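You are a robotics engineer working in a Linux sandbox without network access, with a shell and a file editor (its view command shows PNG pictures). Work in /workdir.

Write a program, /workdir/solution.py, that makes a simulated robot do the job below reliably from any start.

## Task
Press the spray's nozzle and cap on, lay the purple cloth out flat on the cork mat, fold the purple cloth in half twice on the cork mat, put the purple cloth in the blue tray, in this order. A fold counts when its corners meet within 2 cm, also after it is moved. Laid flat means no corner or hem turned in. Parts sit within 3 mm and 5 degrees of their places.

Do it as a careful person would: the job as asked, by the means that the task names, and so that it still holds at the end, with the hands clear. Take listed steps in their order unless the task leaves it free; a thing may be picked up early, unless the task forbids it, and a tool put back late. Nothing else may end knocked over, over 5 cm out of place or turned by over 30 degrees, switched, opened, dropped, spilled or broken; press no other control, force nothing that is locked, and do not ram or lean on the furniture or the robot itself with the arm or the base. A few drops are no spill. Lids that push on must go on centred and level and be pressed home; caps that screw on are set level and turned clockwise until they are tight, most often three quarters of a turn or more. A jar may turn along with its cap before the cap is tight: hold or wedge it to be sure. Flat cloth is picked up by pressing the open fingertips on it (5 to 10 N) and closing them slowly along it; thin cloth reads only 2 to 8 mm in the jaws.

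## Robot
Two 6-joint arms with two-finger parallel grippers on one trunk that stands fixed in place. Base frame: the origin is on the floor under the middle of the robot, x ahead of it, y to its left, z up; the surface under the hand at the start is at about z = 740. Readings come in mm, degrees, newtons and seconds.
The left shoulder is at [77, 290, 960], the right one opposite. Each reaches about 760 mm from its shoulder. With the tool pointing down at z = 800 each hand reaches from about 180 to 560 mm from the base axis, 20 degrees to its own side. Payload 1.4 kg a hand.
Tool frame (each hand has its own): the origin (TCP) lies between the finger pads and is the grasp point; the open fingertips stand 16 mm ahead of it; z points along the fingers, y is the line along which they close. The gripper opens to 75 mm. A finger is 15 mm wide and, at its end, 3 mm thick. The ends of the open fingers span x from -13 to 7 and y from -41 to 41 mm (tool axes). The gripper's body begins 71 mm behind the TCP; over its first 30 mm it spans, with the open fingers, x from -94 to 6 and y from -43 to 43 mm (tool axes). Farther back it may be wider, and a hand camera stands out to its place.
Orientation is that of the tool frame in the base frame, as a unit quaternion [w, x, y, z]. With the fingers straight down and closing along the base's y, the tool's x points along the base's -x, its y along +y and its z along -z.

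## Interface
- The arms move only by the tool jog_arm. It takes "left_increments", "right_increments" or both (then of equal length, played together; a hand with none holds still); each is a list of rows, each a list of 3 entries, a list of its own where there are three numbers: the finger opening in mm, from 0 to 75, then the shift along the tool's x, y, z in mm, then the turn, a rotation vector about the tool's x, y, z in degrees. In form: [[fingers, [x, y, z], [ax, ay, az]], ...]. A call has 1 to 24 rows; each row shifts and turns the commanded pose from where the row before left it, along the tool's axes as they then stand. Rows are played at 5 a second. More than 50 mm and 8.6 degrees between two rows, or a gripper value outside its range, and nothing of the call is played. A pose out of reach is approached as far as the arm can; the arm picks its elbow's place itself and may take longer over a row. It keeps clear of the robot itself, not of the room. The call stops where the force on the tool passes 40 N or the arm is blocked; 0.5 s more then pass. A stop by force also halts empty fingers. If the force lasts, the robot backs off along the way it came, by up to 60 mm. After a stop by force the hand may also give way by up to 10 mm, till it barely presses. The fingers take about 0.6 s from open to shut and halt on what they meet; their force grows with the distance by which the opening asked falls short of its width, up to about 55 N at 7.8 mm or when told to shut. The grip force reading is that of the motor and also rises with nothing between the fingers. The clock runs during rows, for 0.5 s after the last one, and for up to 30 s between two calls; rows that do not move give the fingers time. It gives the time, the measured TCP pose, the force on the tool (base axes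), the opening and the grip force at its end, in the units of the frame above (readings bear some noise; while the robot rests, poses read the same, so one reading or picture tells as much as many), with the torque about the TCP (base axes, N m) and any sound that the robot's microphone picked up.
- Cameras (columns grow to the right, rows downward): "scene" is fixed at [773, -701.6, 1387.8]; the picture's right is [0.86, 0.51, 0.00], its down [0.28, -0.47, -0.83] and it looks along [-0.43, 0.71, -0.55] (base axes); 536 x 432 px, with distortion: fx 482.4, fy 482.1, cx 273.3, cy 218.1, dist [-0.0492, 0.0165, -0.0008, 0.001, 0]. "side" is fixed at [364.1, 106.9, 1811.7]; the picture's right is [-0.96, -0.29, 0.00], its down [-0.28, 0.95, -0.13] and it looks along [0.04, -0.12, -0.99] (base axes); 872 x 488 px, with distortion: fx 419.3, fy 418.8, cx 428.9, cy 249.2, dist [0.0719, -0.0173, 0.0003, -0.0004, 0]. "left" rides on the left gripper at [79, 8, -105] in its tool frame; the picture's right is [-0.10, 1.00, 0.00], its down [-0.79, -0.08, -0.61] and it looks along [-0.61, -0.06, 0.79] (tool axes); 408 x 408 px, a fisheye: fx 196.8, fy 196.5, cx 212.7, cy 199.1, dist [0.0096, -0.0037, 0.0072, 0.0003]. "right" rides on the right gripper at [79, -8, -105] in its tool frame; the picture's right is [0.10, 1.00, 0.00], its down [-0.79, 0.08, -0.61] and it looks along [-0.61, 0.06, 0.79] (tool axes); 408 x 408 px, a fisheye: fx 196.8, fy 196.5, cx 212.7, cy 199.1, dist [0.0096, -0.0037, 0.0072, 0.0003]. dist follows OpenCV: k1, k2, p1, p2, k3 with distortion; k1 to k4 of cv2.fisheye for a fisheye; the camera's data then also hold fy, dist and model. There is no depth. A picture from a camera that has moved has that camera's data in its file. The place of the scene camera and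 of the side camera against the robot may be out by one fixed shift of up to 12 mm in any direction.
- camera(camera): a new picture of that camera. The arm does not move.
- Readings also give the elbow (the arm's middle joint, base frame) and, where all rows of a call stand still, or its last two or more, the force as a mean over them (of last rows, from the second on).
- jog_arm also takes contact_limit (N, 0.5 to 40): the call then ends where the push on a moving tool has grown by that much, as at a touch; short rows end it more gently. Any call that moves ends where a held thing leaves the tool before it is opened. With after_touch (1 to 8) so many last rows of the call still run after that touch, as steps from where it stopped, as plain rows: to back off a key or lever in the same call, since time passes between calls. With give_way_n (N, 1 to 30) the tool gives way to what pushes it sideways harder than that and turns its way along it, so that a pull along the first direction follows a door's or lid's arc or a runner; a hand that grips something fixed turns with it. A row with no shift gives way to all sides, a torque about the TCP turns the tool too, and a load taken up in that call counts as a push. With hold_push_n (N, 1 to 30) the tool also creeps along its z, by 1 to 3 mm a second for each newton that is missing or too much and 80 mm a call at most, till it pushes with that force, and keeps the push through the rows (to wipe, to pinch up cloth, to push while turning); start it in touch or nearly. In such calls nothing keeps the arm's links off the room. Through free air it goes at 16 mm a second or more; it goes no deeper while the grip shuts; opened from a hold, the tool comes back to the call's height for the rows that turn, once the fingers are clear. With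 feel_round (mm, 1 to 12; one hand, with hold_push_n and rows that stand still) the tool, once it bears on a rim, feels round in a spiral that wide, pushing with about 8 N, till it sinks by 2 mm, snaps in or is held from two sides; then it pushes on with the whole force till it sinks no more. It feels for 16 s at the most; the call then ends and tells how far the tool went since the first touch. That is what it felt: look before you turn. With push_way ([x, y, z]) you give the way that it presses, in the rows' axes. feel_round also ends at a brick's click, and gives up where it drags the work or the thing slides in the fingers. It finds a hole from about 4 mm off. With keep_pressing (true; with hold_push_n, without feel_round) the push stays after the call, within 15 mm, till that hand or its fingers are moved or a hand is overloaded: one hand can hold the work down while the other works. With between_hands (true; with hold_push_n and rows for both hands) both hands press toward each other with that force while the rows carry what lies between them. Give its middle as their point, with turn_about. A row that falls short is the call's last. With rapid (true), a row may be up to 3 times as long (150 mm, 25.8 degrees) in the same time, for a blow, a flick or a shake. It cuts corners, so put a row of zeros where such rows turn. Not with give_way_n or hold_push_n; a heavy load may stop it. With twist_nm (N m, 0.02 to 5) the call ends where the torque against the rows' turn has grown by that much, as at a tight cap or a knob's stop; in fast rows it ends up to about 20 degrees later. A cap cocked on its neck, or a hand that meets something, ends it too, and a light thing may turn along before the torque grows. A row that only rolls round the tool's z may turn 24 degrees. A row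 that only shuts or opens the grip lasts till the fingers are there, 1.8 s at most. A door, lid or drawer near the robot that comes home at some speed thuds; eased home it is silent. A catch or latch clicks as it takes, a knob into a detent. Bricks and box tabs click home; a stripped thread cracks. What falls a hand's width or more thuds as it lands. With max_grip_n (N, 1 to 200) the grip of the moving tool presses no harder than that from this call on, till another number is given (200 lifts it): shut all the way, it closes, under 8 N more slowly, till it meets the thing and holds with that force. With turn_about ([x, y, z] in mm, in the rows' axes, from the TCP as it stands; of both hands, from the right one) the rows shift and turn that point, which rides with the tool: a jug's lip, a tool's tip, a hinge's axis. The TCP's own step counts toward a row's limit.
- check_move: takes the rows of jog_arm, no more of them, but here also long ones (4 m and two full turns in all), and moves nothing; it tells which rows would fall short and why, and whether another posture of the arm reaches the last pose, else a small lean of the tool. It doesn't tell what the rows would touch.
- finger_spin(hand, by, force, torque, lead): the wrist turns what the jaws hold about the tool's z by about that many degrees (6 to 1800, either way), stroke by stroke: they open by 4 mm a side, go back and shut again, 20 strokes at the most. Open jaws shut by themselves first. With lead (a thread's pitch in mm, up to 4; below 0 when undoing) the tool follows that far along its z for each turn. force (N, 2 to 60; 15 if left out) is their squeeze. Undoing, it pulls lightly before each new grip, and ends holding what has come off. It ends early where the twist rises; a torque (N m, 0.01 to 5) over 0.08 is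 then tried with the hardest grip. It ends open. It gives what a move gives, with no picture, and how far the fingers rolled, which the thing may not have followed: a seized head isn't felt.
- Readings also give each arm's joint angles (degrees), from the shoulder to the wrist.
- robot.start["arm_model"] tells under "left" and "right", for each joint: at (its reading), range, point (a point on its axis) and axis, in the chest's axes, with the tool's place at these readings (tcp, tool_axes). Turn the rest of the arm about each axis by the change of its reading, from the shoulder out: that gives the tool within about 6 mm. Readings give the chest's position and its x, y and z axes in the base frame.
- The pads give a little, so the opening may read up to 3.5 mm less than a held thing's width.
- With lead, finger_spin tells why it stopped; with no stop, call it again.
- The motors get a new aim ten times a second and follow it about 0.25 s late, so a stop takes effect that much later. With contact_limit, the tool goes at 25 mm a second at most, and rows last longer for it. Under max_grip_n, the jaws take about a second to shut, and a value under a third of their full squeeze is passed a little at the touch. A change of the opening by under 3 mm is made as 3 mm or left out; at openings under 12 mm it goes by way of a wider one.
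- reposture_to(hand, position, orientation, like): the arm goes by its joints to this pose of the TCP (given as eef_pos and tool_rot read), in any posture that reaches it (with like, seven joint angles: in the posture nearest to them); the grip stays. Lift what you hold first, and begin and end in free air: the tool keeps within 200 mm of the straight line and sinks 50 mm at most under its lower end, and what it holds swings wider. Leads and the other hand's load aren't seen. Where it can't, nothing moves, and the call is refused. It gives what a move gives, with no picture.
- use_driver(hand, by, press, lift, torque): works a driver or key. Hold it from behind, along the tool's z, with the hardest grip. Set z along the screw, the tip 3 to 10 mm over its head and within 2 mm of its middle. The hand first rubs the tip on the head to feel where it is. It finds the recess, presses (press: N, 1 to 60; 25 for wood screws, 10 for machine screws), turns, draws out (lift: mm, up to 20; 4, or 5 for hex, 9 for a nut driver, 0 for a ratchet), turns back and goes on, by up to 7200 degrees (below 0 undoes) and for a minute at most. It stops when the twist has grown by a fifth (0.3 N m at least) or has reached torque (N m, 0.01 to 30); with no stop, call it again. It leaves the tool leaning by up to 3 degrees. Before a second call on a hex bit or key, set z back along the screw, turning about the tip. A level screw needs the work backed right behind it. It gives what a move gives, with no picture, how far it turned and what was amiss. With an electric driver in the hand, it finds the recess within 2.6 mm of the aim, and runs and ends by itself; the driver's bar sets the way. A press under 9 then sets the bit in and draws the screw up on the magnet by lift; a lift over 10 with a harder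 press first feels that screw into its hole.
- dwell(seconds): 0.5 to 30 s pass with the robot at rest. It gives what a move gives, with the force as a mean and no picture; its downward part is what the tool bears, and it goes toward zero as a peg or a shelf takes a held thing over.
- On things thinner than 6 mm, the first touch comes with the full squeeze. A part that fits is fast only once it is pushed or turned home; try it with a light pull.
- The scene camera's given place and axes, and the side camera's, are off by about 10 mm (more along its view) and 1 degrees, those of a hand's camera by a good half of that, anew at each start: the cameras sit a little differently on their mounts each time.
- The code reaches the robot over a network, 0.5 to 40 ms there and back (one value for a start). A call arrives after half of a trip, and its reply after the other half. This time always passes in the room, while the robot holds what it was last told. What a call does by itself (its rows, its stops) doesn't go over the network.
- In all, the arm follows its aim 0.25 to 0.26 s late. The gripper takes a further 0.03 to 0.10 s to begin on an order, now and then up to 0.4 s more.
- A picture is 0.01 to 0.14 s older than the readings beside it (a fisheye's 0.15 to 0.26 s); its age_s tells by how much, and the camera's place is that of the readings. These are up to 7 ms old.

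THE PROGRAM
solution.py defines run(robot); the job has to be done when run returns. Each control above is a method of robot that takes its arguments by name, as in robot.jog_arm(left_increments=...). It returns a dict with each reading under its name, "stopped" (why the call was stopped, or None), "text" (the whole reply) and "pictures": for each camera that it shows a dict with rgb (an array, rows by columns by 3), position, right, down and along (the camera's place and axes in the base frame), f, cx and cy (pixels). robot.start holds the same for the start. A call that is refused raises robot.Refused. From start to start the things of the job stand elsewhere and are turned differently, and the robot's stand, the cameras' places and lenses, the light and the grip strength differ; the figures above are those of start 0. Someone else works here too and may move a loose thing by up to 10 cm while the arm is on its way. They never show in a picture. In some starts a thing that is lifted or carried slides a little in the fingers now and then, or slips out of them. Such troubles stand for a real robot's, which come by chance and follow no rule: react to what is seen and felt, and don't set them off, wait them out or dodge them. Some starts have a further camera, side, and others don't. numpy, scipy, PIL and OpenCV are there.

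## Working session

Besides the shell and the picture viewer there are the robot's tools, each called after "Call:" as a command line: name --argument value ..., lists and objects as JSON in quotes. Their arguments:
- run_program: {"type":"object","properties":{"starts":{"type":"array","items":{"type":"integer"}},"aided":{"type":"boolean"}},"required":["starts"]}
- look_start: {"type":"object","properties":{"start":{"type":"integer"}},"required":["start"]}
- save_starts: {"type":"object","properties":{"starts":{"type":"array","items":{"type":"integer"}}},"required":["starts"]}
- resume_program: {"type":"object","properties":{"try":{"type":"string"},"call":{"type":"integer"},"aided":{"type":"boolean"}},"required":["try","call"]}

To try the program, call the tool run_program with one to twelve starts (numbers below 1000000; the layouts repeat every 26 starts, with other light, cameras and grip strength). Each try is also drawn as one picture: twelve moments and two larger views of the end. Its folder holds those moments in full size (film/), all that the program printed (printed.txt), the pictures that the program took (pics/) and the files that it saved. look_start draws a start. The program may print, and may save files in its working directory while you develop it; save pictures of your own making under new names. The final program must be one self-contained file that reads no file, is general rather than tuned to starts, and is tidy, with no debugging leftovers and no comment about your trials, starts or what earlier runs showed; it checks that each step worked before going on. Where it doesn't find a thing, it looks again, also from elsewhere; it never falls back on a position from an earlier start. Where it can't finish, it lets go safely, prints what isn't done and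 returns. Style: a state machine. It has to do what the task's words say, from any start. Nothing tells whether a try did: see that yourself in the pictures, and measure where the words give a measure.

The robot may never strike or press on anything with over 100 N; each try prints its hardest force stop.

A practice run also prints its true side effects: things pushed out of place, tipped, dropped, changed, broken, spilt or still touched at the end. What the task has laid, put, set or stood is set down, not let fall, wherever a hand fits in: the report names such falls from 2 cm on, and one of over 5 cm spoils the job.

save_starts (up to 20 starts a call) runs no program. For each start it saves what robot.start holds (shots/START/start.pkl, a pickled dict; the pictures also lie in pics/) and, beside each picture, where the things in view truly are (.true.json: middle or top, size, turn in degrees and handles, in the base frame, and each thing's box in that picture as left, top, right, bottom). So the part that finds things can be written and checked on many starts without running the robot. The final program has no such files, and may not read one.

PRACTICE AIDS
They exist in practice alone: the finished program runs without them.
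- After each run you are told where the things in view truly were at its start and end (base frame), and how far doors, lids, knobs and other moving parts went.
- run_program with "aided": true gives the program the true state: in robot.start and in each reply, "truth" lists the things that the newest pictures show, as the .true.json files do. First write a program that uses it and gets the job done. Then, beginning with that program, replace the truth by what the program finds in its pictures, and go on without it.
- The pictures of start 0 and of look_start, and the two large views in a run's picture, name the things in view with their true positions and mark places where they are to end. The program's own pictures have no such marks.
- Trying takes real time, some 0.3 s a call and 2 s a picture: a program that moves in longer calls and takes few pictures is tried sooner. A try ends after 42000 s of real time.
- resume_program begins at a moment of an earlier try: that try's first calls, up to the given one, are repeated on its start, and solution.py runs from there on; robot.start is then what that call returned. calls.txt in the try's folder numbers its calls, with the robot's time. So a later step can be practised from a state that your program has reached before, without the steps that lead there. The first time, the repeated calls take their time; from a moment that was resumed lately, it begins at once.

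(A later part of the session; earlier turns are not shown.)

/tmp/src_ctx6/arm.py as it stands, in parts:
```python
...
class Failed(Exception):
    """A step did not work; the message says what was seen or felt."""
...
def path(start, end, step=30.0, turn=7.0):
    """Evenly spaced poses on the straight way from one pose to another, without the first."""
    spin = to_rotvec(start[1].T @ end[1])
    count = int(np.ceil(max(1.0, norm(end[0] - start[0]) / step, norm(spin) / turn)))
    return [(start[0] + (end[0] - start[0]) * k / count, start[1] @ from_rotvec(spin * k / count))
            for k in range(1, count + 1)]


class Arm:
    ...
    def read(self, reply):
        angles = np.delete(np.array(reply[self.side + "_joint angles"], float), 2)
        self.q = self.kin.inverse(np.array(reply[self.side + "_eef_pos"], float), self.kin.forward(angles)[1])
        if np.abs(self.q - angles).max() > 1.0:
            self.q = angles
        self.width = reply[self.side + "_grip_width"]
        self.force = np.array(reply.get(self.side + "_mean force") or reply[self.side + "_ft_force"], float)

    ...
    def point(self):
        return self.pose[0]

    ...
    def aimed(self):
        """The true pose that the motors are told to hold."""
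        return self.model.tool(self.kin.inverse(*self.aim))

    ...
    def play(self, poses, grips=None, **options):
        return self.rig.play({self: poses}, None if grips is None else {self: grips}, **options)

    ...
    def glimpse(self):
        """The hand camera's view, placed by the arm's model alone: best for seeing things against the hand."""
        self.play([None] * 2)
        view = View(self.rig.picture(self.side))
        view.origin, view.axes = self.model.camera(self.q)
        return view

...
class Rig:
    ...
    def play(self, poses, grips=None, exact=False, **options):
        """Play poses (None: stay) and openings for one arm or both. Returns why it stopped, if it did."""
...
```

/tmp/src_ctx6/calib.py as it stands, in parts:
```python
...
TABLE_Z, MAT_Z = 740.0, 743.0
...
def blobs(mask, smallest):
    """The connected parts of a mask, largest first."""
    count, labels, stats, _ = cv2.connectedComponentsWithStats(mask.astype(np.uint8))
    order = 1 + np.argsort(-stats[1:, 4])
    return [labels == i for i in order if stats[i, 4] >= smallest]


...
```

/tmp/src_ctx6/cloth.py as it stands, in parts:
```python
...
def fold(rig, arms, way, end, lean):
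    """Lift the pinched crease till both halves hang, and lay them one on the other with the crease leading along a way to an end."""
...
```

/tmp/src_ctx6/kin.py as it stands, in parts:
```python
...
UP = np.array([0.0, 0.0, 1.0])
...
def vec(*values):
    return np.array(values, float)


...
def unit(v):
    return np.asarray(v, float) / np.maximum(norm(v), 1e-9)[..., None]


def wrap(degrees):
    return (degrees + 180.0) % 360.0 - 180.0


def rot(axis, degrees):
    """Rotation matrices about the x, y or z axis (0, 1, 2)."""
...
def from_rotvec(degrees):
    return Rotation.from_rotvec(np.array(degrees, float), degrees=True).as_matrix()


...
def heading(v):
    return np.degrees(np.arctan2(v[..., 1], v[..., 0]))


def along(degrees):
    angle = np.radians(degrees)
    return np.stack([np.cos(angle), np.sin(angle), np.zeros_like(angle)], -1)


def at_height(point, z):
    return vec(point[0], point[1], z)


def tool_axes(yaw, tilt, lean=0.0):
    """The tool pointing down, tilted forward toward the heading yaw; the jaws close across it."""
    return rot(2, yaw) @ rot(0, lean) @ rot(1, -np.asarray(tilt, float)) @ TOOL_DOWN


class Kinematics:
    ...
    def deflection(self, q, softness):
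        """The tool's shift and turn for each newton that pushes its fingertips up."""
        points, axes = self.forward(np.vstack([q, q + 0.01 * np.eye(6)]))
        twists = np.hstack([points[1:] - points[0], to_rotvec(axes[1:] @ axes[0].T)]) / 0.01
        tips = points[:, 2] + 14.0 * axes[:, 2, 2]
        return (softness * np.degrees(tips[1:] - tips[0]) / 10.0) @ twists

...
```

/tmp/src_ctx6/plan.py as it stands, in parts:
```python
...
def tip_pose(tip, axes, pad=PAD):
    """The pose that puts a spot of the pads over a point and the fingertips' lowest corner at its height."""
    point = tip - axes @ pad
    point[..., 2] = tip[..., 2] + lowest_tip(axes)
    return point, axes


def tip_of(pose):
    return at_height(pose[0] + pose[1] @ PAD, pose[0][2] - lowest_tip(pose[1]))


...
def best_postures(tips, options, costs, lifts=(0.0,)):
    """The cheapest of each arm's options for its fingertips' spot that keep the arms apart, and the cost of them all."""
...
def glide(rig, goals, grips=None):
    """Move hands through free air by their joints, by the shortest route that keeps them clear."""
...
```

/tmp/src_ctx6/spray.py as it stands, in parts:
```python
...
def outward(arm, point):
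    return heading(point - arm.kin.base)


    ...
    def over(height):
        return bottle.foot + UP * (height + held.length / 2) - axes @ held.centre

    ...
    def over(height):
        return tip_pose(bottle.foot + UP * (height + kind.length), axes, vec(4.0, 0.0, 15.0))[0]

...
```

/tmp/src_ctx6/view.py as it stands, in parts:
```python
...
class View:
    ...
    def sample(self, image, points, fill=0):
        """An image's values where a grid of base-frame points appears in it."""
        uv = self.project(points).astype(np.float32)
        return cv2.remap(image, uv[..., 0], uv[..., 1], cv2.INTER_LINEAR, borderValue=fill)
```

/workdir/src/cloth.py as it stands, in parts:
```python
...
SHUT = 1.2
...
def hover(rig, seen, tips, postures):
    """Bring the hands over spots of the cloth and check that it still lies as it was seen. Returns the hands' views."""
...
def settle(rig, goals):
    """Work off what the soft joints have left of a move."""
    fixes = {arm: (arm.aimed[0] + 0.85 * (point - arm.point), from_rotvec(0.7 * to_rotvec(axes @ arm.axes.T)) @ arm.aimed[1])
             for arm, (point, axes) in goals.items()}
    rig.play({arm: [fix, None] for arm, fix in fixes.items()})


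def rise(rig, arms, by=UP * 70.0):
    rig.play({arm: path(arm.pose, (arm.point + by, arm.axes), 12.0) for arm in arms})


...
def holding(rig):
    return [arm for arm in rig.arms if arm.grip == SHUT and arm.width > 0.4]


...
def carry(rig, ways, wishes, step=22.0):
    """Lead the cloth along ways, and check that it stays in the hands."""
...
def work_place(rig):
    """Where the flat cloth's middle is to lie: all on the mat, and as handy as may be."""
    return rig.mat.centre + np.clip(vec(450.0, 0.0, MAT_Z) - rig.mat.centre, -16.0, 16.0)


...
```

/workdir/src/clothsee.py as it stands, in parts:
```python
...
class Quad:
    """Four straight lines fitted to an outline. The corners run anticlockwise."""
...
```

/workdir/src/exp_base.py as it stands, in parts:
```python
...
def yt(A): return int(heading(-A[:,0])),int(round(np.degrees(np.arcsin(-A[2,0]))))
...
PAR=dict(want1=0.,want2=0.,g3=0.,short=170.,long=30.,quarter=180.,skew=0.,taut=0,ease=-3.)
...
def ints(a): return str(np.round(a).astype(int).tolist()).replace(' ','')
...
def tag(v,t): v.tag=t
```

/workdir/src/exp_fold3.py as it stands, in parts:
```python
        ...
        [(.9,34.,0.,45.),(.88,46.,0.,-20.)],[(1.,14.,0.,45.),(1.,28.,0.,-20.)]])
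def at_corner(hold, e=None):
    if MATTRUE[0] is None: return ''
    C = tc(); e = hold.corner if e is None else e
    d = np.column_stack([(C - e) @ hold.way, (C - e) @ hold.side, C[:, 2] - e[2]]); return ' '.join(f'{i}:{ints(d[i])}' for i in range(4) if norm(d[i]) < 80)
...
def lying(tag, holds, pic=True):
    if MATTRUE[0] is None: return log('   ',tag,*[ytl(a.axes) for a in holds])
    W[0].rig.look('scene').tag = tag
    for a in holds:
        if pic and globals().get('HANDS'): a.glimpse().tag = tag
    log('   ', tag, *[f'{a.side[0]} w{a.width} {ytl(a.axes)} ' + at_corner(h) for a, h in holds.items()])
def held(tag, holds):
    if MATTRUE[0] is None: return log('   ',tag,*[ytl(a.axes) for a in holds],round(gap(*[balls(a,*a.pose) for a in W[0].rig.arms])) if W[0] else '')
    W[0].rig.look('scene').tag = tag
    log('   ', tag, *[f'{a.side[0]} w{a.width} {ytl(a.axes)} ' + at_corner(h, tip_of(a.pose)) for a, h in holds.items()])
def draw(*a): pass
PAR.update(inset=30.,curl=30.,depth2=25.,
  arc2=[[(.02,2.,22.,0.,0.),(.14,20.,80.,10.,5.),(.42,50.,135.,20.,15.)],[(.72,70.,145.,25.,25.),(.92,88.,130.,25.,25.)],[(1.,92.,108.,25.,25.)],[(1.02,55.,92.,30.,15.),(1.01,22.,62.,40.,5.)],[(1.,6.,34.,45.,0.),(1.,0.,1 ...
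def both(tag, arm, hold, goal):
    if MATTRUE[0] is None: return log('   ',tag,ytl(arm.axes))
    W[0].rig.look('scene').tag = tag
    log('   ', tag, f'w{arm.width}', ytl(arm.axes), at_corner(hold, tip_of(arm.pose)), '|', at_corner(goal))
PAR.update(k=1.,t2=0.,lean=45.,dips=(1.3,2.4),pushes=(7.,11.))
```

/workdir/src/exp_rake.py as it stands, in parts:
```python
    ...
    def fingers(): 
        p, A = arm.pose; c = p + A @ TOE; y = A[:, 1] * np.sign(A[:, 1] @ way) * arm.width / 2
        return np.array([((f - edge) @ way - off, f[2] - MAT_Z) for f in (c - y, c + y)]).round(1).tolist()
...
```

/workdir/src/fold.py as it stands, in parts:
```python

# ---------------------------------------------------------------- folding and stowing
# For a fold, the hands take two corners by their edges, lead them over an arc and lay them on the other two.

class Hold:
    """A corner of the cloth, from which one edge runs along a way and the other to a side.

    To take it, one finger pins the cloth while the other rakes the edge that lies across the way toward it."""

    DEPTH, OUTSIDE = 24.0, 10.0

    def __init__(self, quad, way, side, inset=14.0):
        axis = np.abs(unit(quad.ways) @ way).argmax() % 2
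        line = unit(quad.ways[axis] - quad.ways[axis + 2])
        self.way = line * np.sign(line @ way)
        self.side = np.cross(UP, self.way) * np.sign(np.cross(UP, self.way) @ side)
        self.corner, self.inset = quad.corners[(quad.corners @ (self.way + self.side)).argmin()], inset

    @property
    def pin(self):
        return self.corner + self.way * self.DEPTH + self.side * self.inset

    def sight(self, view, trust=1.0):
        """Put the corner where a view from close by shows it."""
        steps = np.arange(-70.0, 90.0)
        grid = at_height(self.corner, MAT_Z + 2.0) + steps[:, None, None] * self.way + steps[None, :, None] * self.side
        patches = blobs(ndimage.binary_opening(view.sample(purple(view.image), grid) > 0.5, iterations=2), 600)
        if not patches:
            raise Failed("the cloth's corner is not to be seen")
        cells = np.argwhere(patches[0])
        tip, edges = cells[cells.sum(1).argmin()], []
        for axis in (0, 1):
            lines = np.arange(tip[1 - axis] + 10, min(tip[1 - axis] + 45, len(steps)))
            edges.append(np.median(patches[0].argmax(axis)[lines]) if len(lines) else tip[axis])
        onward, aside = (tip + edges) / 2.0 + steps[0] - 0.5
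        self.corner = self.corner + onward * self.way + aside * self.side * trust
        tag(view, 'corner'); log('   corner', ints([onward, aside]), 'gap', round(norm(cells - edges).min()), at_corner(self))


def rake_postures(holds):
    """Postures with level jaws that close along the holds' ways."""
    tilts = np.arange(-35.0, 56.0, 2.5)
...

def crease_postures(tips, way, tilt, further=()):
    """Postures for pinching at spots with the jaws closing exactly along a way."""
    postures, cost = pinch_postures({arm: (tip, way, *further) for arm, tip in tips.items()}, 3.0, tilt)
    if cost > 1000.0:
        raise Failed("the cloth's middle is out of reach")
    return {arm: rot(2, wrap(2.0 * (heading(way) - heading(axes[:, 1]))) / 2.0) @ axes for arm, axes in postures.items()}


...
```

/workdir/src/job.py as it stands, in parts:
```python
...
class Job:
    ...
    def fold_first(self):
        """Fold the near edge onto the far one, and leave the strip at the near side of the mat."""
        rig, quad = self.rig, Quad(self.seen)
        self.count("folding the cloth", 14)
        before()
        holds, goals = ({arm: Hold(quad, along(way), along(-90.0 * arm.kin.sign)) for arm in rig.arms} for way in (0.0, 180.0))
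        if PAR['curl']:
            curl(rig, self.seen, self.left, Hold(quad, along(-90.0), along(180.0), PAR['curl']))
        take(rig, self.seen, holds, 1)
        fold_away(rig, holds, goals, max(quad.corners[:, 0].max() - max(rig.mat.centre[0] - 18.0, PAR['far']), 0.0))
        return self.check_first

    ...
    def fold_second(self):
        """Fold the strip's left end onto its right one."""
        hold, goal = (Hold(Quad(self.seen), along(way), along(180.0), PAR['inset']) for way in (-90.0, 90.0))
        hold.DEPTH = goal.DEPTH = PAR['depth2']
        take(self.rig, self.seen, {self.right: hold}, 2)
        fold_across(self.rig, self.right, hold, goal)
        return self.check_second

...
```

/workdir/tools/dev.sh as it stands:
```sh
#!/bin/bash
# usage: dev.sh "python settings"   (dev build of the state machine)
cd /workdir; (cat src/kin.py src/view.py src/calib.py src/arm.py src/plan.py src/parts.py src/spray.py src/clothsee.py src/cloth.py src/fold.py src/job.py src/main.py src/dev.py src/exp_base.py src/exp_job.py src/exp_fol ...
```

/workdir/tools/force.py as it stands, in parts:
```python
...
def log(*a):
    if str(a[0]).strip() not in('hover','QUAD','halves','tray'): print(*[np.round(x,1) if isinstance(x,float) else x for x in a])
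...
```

```bash
cd /workdir && sed -n 1,136p src/clothsee.py && grep -n "def peek" -A16 src/spray.py && cat tools/force.py | head -30
```

```text
# ---------------------------------------------------------------- seeing the cloth

SIDE = 297.0


def purple(image):
    """How purple each pixel is, from 0 to 1."""
    red, green, blue = np.moveaxis(image / (image.sum(-1, keepdims=True) + 0.08), -1, 0)
    return np.clip(np.minimum((red + blue) / 2.0 - green, 3.0 * (np.minimum(red, blue) - green)) / 0.075, 0.0, 1.0)


def bare(image):
    """How surely each pixel shows the bench, the mat or the tray, from 0 to 1."""
    return (1.0 - purple(image)) * ((image.max(-1) > 0.55) | (image[..., 0] > 1.5 * image[..., 2] + 0.05))


class TopMap:
    """A plan of the bench at 1 mm a cell; rows run along x and columns along y."""

    def __init__(self, low, high):
        self.low = np.asarray(low, float)[:2]
        x, y = np.meshgrid(np.arange(low[0], high[0]), np.arange(low[1], high[1]), indexing="ij")
        self.xy = np.stack([x, y], -1)

    def of(self, view, image, z):
        return view.sample(image, np.dstack([self.xy, np.full(self.xy.shape[:2], z)]))


def cloth_map(views, plan, z=MAT_Z + 2.0):
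    """Cells that some view shows purple and none shows as bare bench, mat or tray."""
    cloth, ground = (np.max([plan.of(view, kind(view.image), z) for view in views], axis=0) for kind in (purple, bare))
    return (cloth > 0.5) & (ground < 0.5)


class Outline:
    """The cloth's outline on the bench, as points 1 mm apart, with its convex corners."""

    def __init__(self, mask, plan, views):
        self.mask, self.plan, self.views = mask, plan, views
        contour = max(cv2.findContours(mask.astype(np.uint8), cv2.RETR_EXTERNAL, cv2.CHAIN_APPROX_NONE)[0], key=len)
        points = ndimage.gaussian_filter1d(contour[:, 0, ::-1] + plan.low, 1.5, axis=0, mode="wrap")
        points = np.vstack([points, points[:1]])
        length = np.concatenate([[0.0], np.cumsum(norm(np.diff(points, axis=0)))])
        steps = np.arange(0.0, length[-1], 1.0)
        self.points = np.column_stack([np.interp(steps, length, column) for column in points.T] + [0 * steps + MAT_Z])
        self.area = cv2.contourArea(contour) / SIDE ** 2
        self.centre = at_height(plan.xy[mask].mean(0), MAT_Z)
        if self.turning(20).sum() < 0:
            self.points = self.points[::-1]
        turning = self.turning(22)
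        peaks = (turning == ndimage.maximum_filter1d(turning, 41, mode="wrap")) & (turning > 28.0)
        self.corners = [Corner(self, index) for index in np.flatnonzero(peaks)]

    def turning(self, reach):
        ahead = np.roll(self.points, -reach, 0) - self.points
        return wrap(heading(ahead) - heading(np.roll(ahead, reach, 0)))

    def stretch(self, first, last):
        return self.points[np.arange(first, last) % len(self.points)]


class Corner:
    """A convex corner of the outline: its point, its inner angle and the direction into the cloth."""

    def __init__(self, outline, index):
        self.index = index
        self.point = outline.points[index]
        back, ahead = outline.stretch(index - 40, index - 8)[::-1], outline.stretch(index + 8, index + 40)
        self.sides = [unit(side[16:].mean(0) - side[:16].mean(0)) for side in (back, ahead)]
        self.angle = np.degrees(np.arccos(np.clip(self.sides[0] @ self.sides[1], -1.0, 1.0)))
        self.inward = unit(unit(back.mean(0) - self.point) + unit(ahead.mean(0) - self.point))


class Quad:
    """Four straight lines fitted to an outline. The corners run anticlockwise."""

    def __init__(self, outline):
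        points = outline.points
        box = np.pad(cv2.boxPoints(cv2.minAreaRect(points[:, :2].astype(np.float32))), [(0, 0), (0, 1)], constant_values=MAT_Z)
        corners = box[np.argsort(heading(box - box.mean(0)))].astype(float)
        for _ in range(4):
            ways = np.roll(corners, -1, 0) - corners
            share = ((points[:, None] - corners) * ways).sum(-1) / norm(ways) ** 2
            off = np.cross(points[:, None] - corners, unit(ways))[..., 2]
            lines = []
            for k in range(4):
                near = (np.abs(off).argmin(1) == k) & (np.abs(share[:, k] - 0.5) < 0.42)
                slope, shift = np.polyfit(share[near, k], off[near, k], 1) if near.sum() > 20 else (0.0, 0.0)
                out = np.cross(unit(ways[k]), UP)
                lines.append((corners[k] + shift * out, ways[k] + slope * out))
            corners = np.array([p + u * np.cross(q - p, v)[2] / np.cross(u, v)[2] for (p, u), (q, v) in zip(lines[-1:] + lines, lines)])
        self.corners, self.centre = corners, corners.mean(0)
        self.ways = np.roll(corners, -1, 0) - corners
        self.sides = norm(self.ways)
        self.gaps = norm(points[:, None] - corners).min(0)
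        self.wobble = np.abs(off).min(1).max()


def reach_of(view, point, way, aside):
    """How far the cloth reaches from a point near its middle along a way, on lines moved aside by up to a vector."""
    steps = np.arange(85.0, 200.0, 0.5)
    points = point + steps[:, None] * way + np.linspace(0.0, 1.0, 7)[:, None, None] * aside
    red, _, blue = np.moveaxis(view.image, -1, 0)
    cork = view.sample((red - blue) / (red + blue + 0.05), points) > 0.12
    bench = view.sample(bare(view.image), points) > 0.85
    return float(np.median(steps[(cork | bench).argmax(1)]))


class Tray:
    """The blue tray: a square with a low rim."""

    HALF, FLOOR, RIM = 108.0, 744.0, 770.0

    def __init__(self, centre, yaw):
        self.centre, self.axes = at_height(centre, self.FLOOR), rot(2, yaw)

    @classmethod
    def find(cls, views, mat):
        """The tray, if the views together show all of it."""
        plan = TopMap(mat.centre - [250.0, 100.0, 0.0], mat.centre + [480.0, 620.0, 0.0])
        mask = np.zeros(plan.xy.shape[:2], bool)
        for view in views:
            red, green, blue = np.moveaxis(view.image / (view.image.sum(-1, keepdims=True) + 0.1), -1, 0)
            shown = ((green - red > 0.05) & (blue - green > 0.06)).astype(np.float32)
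            mask |= (plan.of(view, shown, cls.FLOOR) > 0.5) & (plan.of(view, shown, cls.RIM) > 0.5)
        patches = blobs(mask, 5000)
        if not patches:
            return None
        centre, sides, yaw = cv2.minAreaRect(plan.xy[patches[0]].astype(np.float32))
        log('   tray', np.array(centre) - mat.centre[:2], np.array(sides), yaw)
        return cls(centre, (yaw + 45.0) % 90.0 - 45.0) if np.abs(np.array(sides) - 2.0 * cls.HALF).max() < 22.0 else None

    def local(self, points):
        return ((points - self.centre) @ self.axes)[..., :2]
22:def peek(arm, point, yaw, distance=170.0):
23-    """A close view of a point, as near as may be along a heading, past the bottle."""
24-    origin = arm.model.camera_mount()[0]
25-    options = []
26-    for more in (0.0, 50.0, 110.0, 180.0):
27-        points = point - POSTURES @ (origin + (distance + more) * vec(-0.36, 0.0, 0.93))
28-        cost = np.abs(wrap(YAWS - yaw)) + np.abs(TILTS - 25.0) + 0.25 * more + strain(arm, points, POSTURES, (0.0, -25.0))
29-        sight = point + (points + POSTURES @ origin - point) * np.linspace(0.1, 0.9, 9)[:, None, None]
30-        for place, radius, top in arm.rig.posts.values():
31-            if norm((place - point)[:2]) > radius:
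32-                cost += 150.0 * ((norm((sight - place)[..., :2]) < radius + 16.0) & (sight[..., 2] < top + 10.0)).any(0)
33-        cost += 1000.0 * ((points[:, 2] - lowest_tip(POSTURES) < 820.0) | clash(arm.rig.posts, points - UP * 50.0, 35.0))
34-        options.append((cost.min(), points[cost.argmin()], POSTURES[cost.argmin()]))
35-    cost, *pose = min(options, key=lambda option: option[0])
36-    if cost > 1000.0:
37-        raise Failed("the hand cannot get a close view")
38-    glide(arm.rig, {arm: pose})
# usage: force.py layout state flat|strip|stripx|quarter [PAR overrides]  : one state against the fake robot
exec(open('/workdir/tools/fake.py').read())
import sys
print=builtins.print
def log(*a):
    if str(a[0]).strip() not in('hover','QUAD','halves','tray'): print(*[np.round(x,1) if isinstance(x,float) else x for x in a])
def rel(tag,arms,way,wish): print('   ',tag,int(angle_between(arms[0].axes,wish)),end='')
def show(*a): pass
def spy(t): pass
def mark(*a): pass
def rect(c,hx,hy,yaw=0): return (np.array([[hx,hy],[-hx,hy],[-hx,-hy],[hx,-hy]])@rot(2,yaw)[:2,:2].T+c[:2])
if len(sys.argv)>4: PAR.update(eval(sys.argv[4]))
for n in map(int,sys.argv[1].split(',')):
    f,job=make(n,[[0,0]]*4); rig=job.rig; m=rig.mat.centre; print('=====',n,m)
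    f.poly=dict(flat=rect(work_place(rig)-m,148,148,2),strip=rect(np.clip(vec(460.,-70.,743.)-m,[-8,10,0],[8,10,0]),148,73,-28),s52=rect(vec(452.,-27.,743.)-m,148,73,-28),stripy=rect(vec(max(m[0]-18,PAR['far'])-74-m[0],PAR.get('ys',-22),0),74,146,1),stripx=rect(vec(-25,0,0),148,73,-2),
      quarter=rect(vec(max(m[0]-60,440)-m[0],50,0),73,73,0))[sys.argv[3]]
    job.rig.tray=Tray(m+[195,330,0],0.); job.seen=survey(rig); step(getattr(job,sys.argv[2]))
```

```bash
cd /workdir && cp src/fold.py src/fold_ctx10.py && cp src/job.py src/job_ctx10.py && python3 - <<'EOF'
s=open('src/fold.py').read()
tail=s[s.index('def crease_postures'):]
head='''

# ---------------------------------------------------------------- folding and stowing
# For a fold, corners are taken by their edges, led over an arc and laid on the other corners.

class Hold:
    """A corner of the cloth, from which one edge runs along a way and the other to a side.

    To take it, one finger pins the cloth at some depth while the other rakes the edge that lies across the way toward it."""

    OUTSIDE, INSET = 10.0, 14.0

    def __init__(self, quad, way, side, depth):
        axis = np.abs(unit(quad.ways) @ way).argmax() % 2
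        line = unit(quad.ways[axis] - quad.ways[axis + 2])
        self.way = line * np.sign(line @ way)
        self.side = np.cross(UP, self.way) * np.sign(np.cross(UP, self.way) @ side)
        self.corner, self.depth = quad.corners[(quad.corners @ (self.way + self.side)).argmin()], depth

    @property
    def pin(self):
        return self.corner + self.way * self.depth + self.side * self.INSET

    def grid(self, onward, aside):
        """Points on the mat at distances from the corner; rows run along the way."""
        return at_height(self.corner, MAT_Z + 2.0) + onward[:, None, None] * self.way + aside[None, :, None] * self.side

    def sight(self, views, sideways=True):
        """Put the corner where views show it."""
        steps = np.arange(-70.0, 90.0)
        grid = self.grid(steps, steps)
        cloth, ground = (np.max([view.sample(kind(view.image), grid) for view in views], axis=0) for kind in (purple, bare))
        patches = blobs(ndimage.binary_opening((cloth > 0.5) & (ground < 0.5), iterations=2), 600)
        if not patches:
            raise Failed("the cloth's corner is not to be seen")
        cells = np.argwhere(patches[0])
        tip, edges = cells[cells.sum(1).argmin()], []
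        for axis in (0, 1):
            lines = np.arange(tip[1 - axis] + 6, min(tip[1 - axis] + 30, len(steps)))
            edges.append(np.median(patches[0].argmax(axis)[lines]) if len(lines) else tip[axis])
        onward, aside = (tip + edges) / 2.0 + steps[0] - 0.5
        self.corner = self.corner + onward * self.way + aside * self.side * sideways
        tag(views[-1], 'corner'); log('   corner', ints([onward, aside]), at_corner(self))


def rake_postures(holds):
    """Postures with level jaws that close along the holds' ways."""
    tilts = np.arange(-35.0, 56.0, 2.5)
    options = {arm: np.vstack([tool_axes(np.full_like(tilts, heading(hold.way) + turn), tilts) for turn in (-90.0, 90.0)])
               for arm, hold in holds.items()}
    costs = {arm: np.tile((tilts - 12.0) ** 2 / 40.0, 2) + 0.2 * np.abs(wrap(heading(-options[arm][..., 0]) - outward(arm, hold.pin)))
             for arm, hold in holds.items()}
    spots = {arm: hold.pin - hold.way * hold.depth * 0.7 for arm, hold in holds.items()}
    postures, cost = best_postures(spots, options, costs, (0.0, 60.0))
    if cost > 1000.0:
        raise Failed("the cloth's corners are out of reach")
    return spots, postures


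def rake(rig, holds, postures, dip, push):
    """Press the fingertips down, the raking one a dip lower, and shut the jaws toward the pins.

    The hand leads against the finger's friction, and presses less as the jaws come together."""
    def pose(arm, opening, height, ahead=0.0, share=1.0):
        way = holds[arm].way
        axes = from_rotvec(np.cross(way, UP) * np.degrees(share * dip / max(opening, 16.0))) @ postures[arm]
        return tip_pose(holds[arm].pin + way * (ahead - opening / 2.0) + UP * (height - dip / 2.0), axes)

    def command(arm, goal, force):
        give = arm.kin.deflection(arm.q, arm.LINK_GIVE + arm.MOTOR_GIVE) * -force
        (point, axes), (aim, aim_axes) = hovers[arm], arm.aimed
        return goal[0] + aim - point + give[:3], from_rotvec(give[3:]) @ aim_axes @ axes.T @ goal[1]

    first = max(hold.depth + hold.OUTSIDE for hold in holds.values())
    hovers = {arm: pose(arm, first, 14.0) for arm in holds}
    rig.play({arm: path(arm.aimed, hovers[arm], 15.0) + [None] for arm in holds}, dict.fromkeys(holds, [first]))
    for _ in range(2):
        settle(rig, hovers)
    rows = [(first, height, 0.0, 1.0, push * share) for height, share in zip([7.0] + [2.0] * 5, (0.0, 0.0, 0.5, 1.0, 1.0, 1.0))]
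    for k, opening in enumerate(np.linspace(first, SHUT, 10)[1:]):
        share = np.interp(opening, (4.0, 16.0), (0.25, 1.0))
        rows.append((opening, 2.0, 2.0 * min(k + 1, 3) * share, share, push * share))
    rig.play({arm: [command(arm, pose(arm, *row[:4]), row[4]) for row in rows] + [None] * 3 for arm in holds},
             dict.fromkeys(holds, [row[0] for row in rows]), exact=True, max_grip_n=200.0)
    log('   rake', [(arm.side[0], h.depth, yt(postures[arm]), ints(rot(2, -heading(h.way)) @ (tip_of(arm.pose) - h.pin)), arm.width, round(arm.force[2])) for arm, h in holds.items()])


def take(rig, seen, holds, layers=1):
    """Look at corners from close by, take them and lift them a little. A hand that gets nothing tries again, farther in."""
    empty = holds
    for views in (seen.views, [], []):
        spots, postures = rake_postures(empty)
        for arm, view in hover(rig, seen, spots, postures).items():
            holds[arm].sight(views + [view], bool(views))
        rake(rig, empty, postures, PAR['dips'][layers - 1], PAR['pushes'][layers - 1])
        rise(rig, list(empty), UP * 14.0)
        held('taken', holds)
        empty = {arm: hold for arm, hold in holds.items() if arm not in holding(rig)}
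        if not empty:
            return
        for arm, hold in empty.items():
            arm.fingers(30.0, 3)
            hold.depth += 4.0
    raise Failed("the fingers did not get the cloth")


def let_fall(rig, ways, opening=24.0, sweep=22.0, sink=0.0):
    """Open the jaws forward along ways, the front finger sinking by so much at most, and draw them on, which lays the held edges over."""
    def pose(arm, width, onward):
        (point, axes), way = arm.aimed, ways[arm]
        drop = abs(axes[2, 1]) * width
        return point + way * (onward + abs(axes[:, 1] @ way) * width / 2.0) + UP * (max(drop - sink, 0.0) - drop / 2.0), axes

    rows = [(width, 0.0) for width in np.linspace(SHUT, opening, 5)[1:]] + [(opening, sweep * k / 6.0) for k in range(7)]
    rig.play({arm: [pose(arm, *row) for row in rows] for arm in ways}, dict.fromkeys(ways, [row[0] for row in rows]))
    rise(rig, list(ways), UP * 50.0)


def put_back(rig, arm, hold):
    """Lay a corner down where it was taken."""
    rig.play({arm: path(arm.aimed, tip_pose(hold.pin + UP * 10.0, arm.aimed[1]), 12.0)})
    let_fall(rig, {arm: -hold.way}, 24.0, 0.0)
    lying('put', {arm: hold})


def take_pair(rig, seen, hold):
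    """Take two corners that lie on each other with the right hand. The left hand's camera shows if the lower one stays behind."""
    arm = rig.right
    for _ in range(4):
        take(rig, seen, {arm: hold}, 2)
        rise(rig, [arm], UP * 32.0 + hold.way * 8.0)
        glide(rig, {rig.left: (hold.corner + vec(-60.0, 200.0, 190.0), tool_axes(-50.0, 15.0))})
        view, spots = rig.left.glimpse(), hold.grid(np.arange(14.0, 36.0), np.arange(6.0, 26.0))
        cloth, ground = (np.mean(view.sample(kind(view.image), spots) > 0.5) for kind in (purple, bare))
        tag(view, 'under'); log('   under', round(float(cloth), 2), round(float(ground), 2)); held('lifted', {arm: hold})
        if arm in holding(rig) and ground >= cloth:
            return
        put_back(rig, arm, hold)
        hold.depth += 4.0
    raise Failed("the fingers did not get both layers")


def leaning(axes, way, degrees):
    """A posture leaned so that the hand's body leads along a way."""
    return from_rotvec(np.cross(UP, way) * degrees) @ axes


def fold_away(rig, holds, goals, pull):
    """Draw the cloth nearer by its held near corners, and lay these on the far ones."""
    def go(starts, ends, stages, step=16.0):
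        """Stages are shares of the ways from starts to ends, heights and leans."""
        carry(rig, {arm: [starts[arm] + (ends[arm] - starts[arm]) * share + UP * height for share, height, _ in stages] for arm in holds},
              {arm: [leaning(postures[arm], -back, lean) for *_, lean in stages] for arm in holds}, step)

    def ends():
        return {arm: goal.pin - goal.way * PAR['overs'][0] for arm, goal in goals.items()}

    postures = {arm: tool_axes(heading(-arm.axes[:, 0]), 12.0) for arm in holds}
    first = {arm: at_height(tip_of(arm.pose), MAT_Z) for arm in holds}
    back = -sum(hold.way for hold in holds.values()) / 2.0
    level = np.clip(min(point[0] for point in first.values()) - 235.0, 0.0, pull)
    starts, top = {arm: point + back * level for arm, point in first.items()}, max(22.0, np.sqrt((pull - level) * 330.0))
    go(first, starts, [(0.03, 22.0, 0.0), (0.35, 22.0, 0.0), (0.7, 22.0, 0.0), (1.0, 22.0, 0.0), (1.0, top, 0.0)], 14.0)
    for goal in goals.values():
        goal.corner = goal.corner + back * max(pull - 15.0, 0.0)
    held('pulled', holds); lying('far', goals, False)
    go(starts, ends(), [(0.04, max(35.0, top), 0.0), (0.2, max(70.0, top), 0.0), (0.42, max(115.0, top), 0.0), (0.6, 98.0, 0.0), (0.74, 70.0, 0.0)])
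    for arm, goal in goals.items():
        goal.sight([arm.glimpse()])
    height, lean = PAR['hx'], PAR['lean1']
    go(starts, ends(), [(0.9, height + 22.0, lean), (1.0, height, lean)], 10.0)
    settle(rig, {arm: tip_pose(end + UP * height, arm.aimed[1]) for arm, end in ends().items()})
    lying('down', goals, False)
    let_fall(rig, {arm: -goal.way for arm, goal in goals.items()}, sink=6.0)
    lying('laid', goals)


def fold_across(rig, hold, goal):
    """Lay the held end of the once folded cloth on its other end.

    The hand swings wide over the first crease, so that the corner hanging from it comes down in its place.
    A stage is the share of the way, how far aside and how high the hand is, its lean and its added tilt."""
    arm = rig.right
    start, end = at_height(tip_of(arm.pose), MAT_Z), goal.pin - goal.way * PAR['overs'][1]
    first = np.degrees(np.arcsin(-arm.axes[2, 0]))
    for stages in PAR['arc2']:
        carry(rig, {arm: [start + (end - start) * share + hold.side * aside + UP * height for share, aside, height, _, _ in stages]},
              {arm: [leaning(tool_axes(heading(hold.way) + 90.0, first + tilt), hold.way, lean) for *_, lean, tilt in stages]}, 13.0)
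        both('arc', arm, hold, goal)
    settle(rig, {arm: tip_pose(end + UP * stages[-1][2], arm.aimed[1])})
    lying('down', {arm: goal}, False)
    let_fall(rig, {arm: hold.way}, *PAR['fall2'])
    lying('laid', {arm: goal})


'''
open('src/fold.py','w').write(head+tail)
j=open('src/job.py').read()
a=j.index('        holds, goals = ({arm: Hold'); b=j.index('        return self.check_first')
j=j[:a]+'''        bottom = Hold(quad, along(-90.0), along(180.0), PAR['pre'])
        if PAR['pre']:
            take(rig, self.seen, {self.left: bottom})
            put_back(rig, self.left, bottom)
        holds = {arm: Hold(quad, along(0.0), along(-90.0 * arm.kin.sign), PAR['depth1']) for arm in rig.arms}
        take(rig, self.seen, holds)
        goals = {arm: Hold(quad, along(180.0), hold.side, hold.depth) for arm, hold in holds.items()}
        fold_away(rig, holds, goals, max(quad.corners[:, 0].max() - max(rig.mat.centre[0] - 30.0, PAR['far']), 0.0))
'''+j[b:]
a=j.index('        hold, goal = (Hold(Quad(self.seen)'); b=j.index('        return self.check_second')
j=j[:a]+'''        hold, goal = (Hold(Quad(self.seen), along(way), along(180.0), PAR['depth2']) for way in (-90.0, 90.0))
        goal.sight(self.seen.views)
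        take_pair(self.rig, self.seen, hold)
        goal.depth = hold.depth
        fold_across(self.rig, hold, goal)
'''+j[b:]
open('src/job.py','w').write(j)
c=open('src/cloth.py').read()
c=c.replace("return rig.mat.centre + np.clip(vec(450.0, 0.0, MAT_Z) - rig.mat.centre, -16.0, 16.0)","return rig.mat.centre + np.clip(vec(450.0, -80.0, MAT_Z) - rig.mat.centre, [-16.0, -24.0, 0.0], 16.0)")
open('src/cloth.py','w').write(c)
f=open('src/exp_fold3.py').read()
a=f.index('def at_corner')
f=f[a:f.index('def draw(*a)')]+f[f.index('def both('):f.index('PAR.update(k=1.')]+'''
def draw(*a): pass
PAR.update(dips=(1.3,2.4),pushes=(7.,10.),far=430.,overs=(6.,4.),hx=11.,lean1=15.,pre=20.,depth1=21.,depth2=20.,fall2=(20.,30.),
  arc2=[[(.14,24.,80.,10.,5.),(.42,58.,135.,20.,15.)],[(.72,82.,145.,25.,25.),(.92,102.,130.,25.,25.)],[(1.,106.,108.,25.,25.)],[(1.02,64.,92.,30.,15.),(1.01,26.,62.,40.,5.)],[(1.,7.,34.,50.,0.),(1.,0.,14.,50.,0.)]])
'''
open('src/exp_fold3.py','w').write('\n'+f)
EOF
tools/dev.sh "$(cat /tmp/fl)" && tools/py tools/force.py 3,18,1,10,2 fold_first flat 2>&1 | grep -v corner | cut -c1-150 | head -60;  tools/py tools/force.py 3,18,1,10,2 fold_second stripy 2>&1 | grep -v "corner\|arc"| cut -c1-150 | head -60
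```

```text
===== 3 [488. -20. 743.]
   rake [('l', 20.0, (2, 28), '[0,-2,-1]', 2.5, 0)]
    taken (2, 27, -1) 331
    put (2, 27, -1)
   rake [('l', 21.0, (-87, 12), '[0,1,1]', 2.5, 0), ('r', 21.0, (92, 12), '[0,0,1]', 2.5, 0)]
    taken (-88, 12, 1) (92, 12, -1) 113
    pulled (-88, 12, 0) (92, 12, 0) 111
    far (-88, 12, 0) (92, 12, 0)
    down (-87, 12, -5) (91, 12, 5)
   FAKE out of reach left [534.3  95.  769.9] -2.6
    laid (-87, 12, -5) (91, 12, 5)
>> fold_first -> check_first cpu 2.8
===== 18 [438.  30. 743.]
   rake [('l', 20.0, (2, 18), '[0,-2,0]', 2.5, 0)]
    taken (2, 17, -1) 376
    put (2, 17, -1)
   rake [('l', 21.0, (-87, 12), '[0,1,1]', 2.5, 0), ('r', 21.0, (92, 12), '[0,0,1]', 2.5, 0)]
    taken (-88, 12, 1) (92, 12, -1) 113
    pulled (-88, 12, 0) (92, 12, 0) 111
    far (-88, 12, 0) (92, 12, 0)
    down (-84, 12, -15) (91, 12, 5)
   FAKE out of reach left [509.5 143.6 767.6] -2.6
    laid (-84, 12, -15) (91, 12, 5)
>> fold_first -> check_first cpu 2.8
===== 1 [538. -70. 743.]
   rake [('l', 20.0, (2, 40), '[0,-3,-2]', 2.5, 0)]
    taken (2, 39, -1) 308
    put (2, 39, -1)
   rake [('l', 21.0, (-87, 12), '[0,1,0]', 2.5, 0), ('r', 21.0, (92, 12), '[0,0,1]', 2.5, 0)]
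    taken (-88, 12, 1) (92, 12, -1) 114
    pulled (-84, 11, -20) (90, 12, 10) 113
    far (-84, 11, -20) (90, 12, 10)
    down (-91, 22, 5) (93, 11, -5)
   FAKE out of reach left [581.   61.6 770.3] -2.6
    laid (-91, 22, 5) (93, 11, -5)
>> fold_first -> check_first cpu 2.7
===== 10 [538. -20. 743.]
   rake [('l', 20.0, (2, 38), '[0,-3,-2]', 2.5, 0)]
    taken (2, 37, -1) 339
    put (2, 37, -1)
   rake [('l', 21.0, (-87, 12), '[0,1,0]', 2.5, 0), ('r', 21.0, (92, 12), '[0,0,1]', 2.5, 0)]
    taken (-88, 12, 1) (92, 12, -1) 113
    pulled (-84, 11, -20) (90, 12, 10) 112
    far (-84, 11, -20) (90, 12, 10)
    down (-91, 22, 5) (93, 11, -5)
   FAKE out of reach left [593.   97.6 770.4] -2.6
    laid (-91, 22, 5) (93, 11, -5)
>> fold_first -> check_first cpu 2.6
===== 2 [388. -20. 743.]
   rake [('l', 20.0, (2, 12), '[0,-1,0]', 2.5, 0)]
    taken (2, 12, -1) 324
    put (2, 12, -1)
   rake [('l', 21.0, (-87, 0), '[0,0,1]', 2.5, 0), ('r', 21.0, (92, 20), '[0,-1,1]', 2.5, 0)]
    taken (-87, 0, 1) (92, 20, -1) 106
    pulled (-87, 12, 0) (92, 12, 0) 112
    far (-87, 12, 0) (92, 12, 0)
    down (-86, 12, -5) (89, 12, 15)
   FAKE out of reach right [ 515.9 -176.5  767.6] -2.2
    laid (-86, 12, -5) (89, 12, 15)
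>> fold_first -> check_first cpu 2.7
===== 3 [488. -20. 743.]
   FAKE out of reach right [447.3  97.2 875.4] -2.5
   rake [('r', 20.0, (0, 25), '[2,-2,-2]', 2.5, 0)]
    taken (2, 24, -2) 139
   under 1.0 0.0
    lifted (2, 24, -2) 79
    put (2, 24, -2)
   rake [('r', 24.0, (0, 25), '[2,-2,-2]', 2.5, 0)]
    taken (2, 24, -2) 143
   under 1.0 0.0
    lifted (2, 24, -2) 83
    put (2, 24, -2)
   rake [('r', 28.0, (0, 25), '[2,-2,-2]', 2.5, 0)]
    taken (2, 24, -2) 146
   under 1.0 0.0
    lifted (2, 24, -2) 87
    put (2, 24, -2)
   rake [('r', 32.0, (0, 25), '[2,-2,-2]', 2.5, 0)]
    taken (2, 24, -2) 149
   under 1.0 0.0
    lifted (2, 24, -2) 91
    put (2, 24, -2)
FAILED fold_second the fingers did not get both layers
===== 18 [438.  30. 743.]
   rake [('r', 20.0, (0, 33), '[2,-2,-3]', 2.5, 0)]
    taken (2, 32, -2) 81
   under 1.0 0.0
    lifted (2, 32, -2) 84
    put (2, 32, -2)
   rake [('r', 24.0, (0, 33), '[2,-2,-3]', 2.5, 0)]
    taken (2, 32, -2) 85
   under 1.0 0.0
    lifted (2, 32, -2) 88
    put (2, 32, -2)
   rake [('r', 28.0, (0, 33), '[2,-2,-3]', 2.5, 0)]
    taken (2, 32, -2) 88
   under 1.0 0.0
    lifted (2, 32, -2) 91
    put (2, 32, -2)
   rake [('r', 32.0, (0, 30), '[2,-2,-2]', 2.5, 0)]
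    taken (2, 29, -2) 91
   under 1.0 0.0
    lifted (2, 29, -2) 93
    put (2, 29, -2)
FAILED fold_second the fingers did not get both layers
===== 1 [538. -70. 743.]
   rake [('r', 20.0, (0, 25), '[2,-2,-2]', 2.5, 0)]
    taken (2, 24, -2) 192
   under 1.0 0.0
    lifted (2, 24, -2) 79
    put (2, 24, -2)
   rake [('r', 24.0, (0, 25), '[2,-2,-2]', 2.5, 0)]
    taken (2, 24, -2) 195
   under 1.0 0.0
    lifted (2, 24, -2) 83
    put (2, 24, -2)
   rake [('r', 28.0, (0, 25), '[2,-2,-2]', 2.5, 0)]
    taken (2, 24, -2) 198
   under 1.0 0.0
    lifted (2, 24, -2) 87
```

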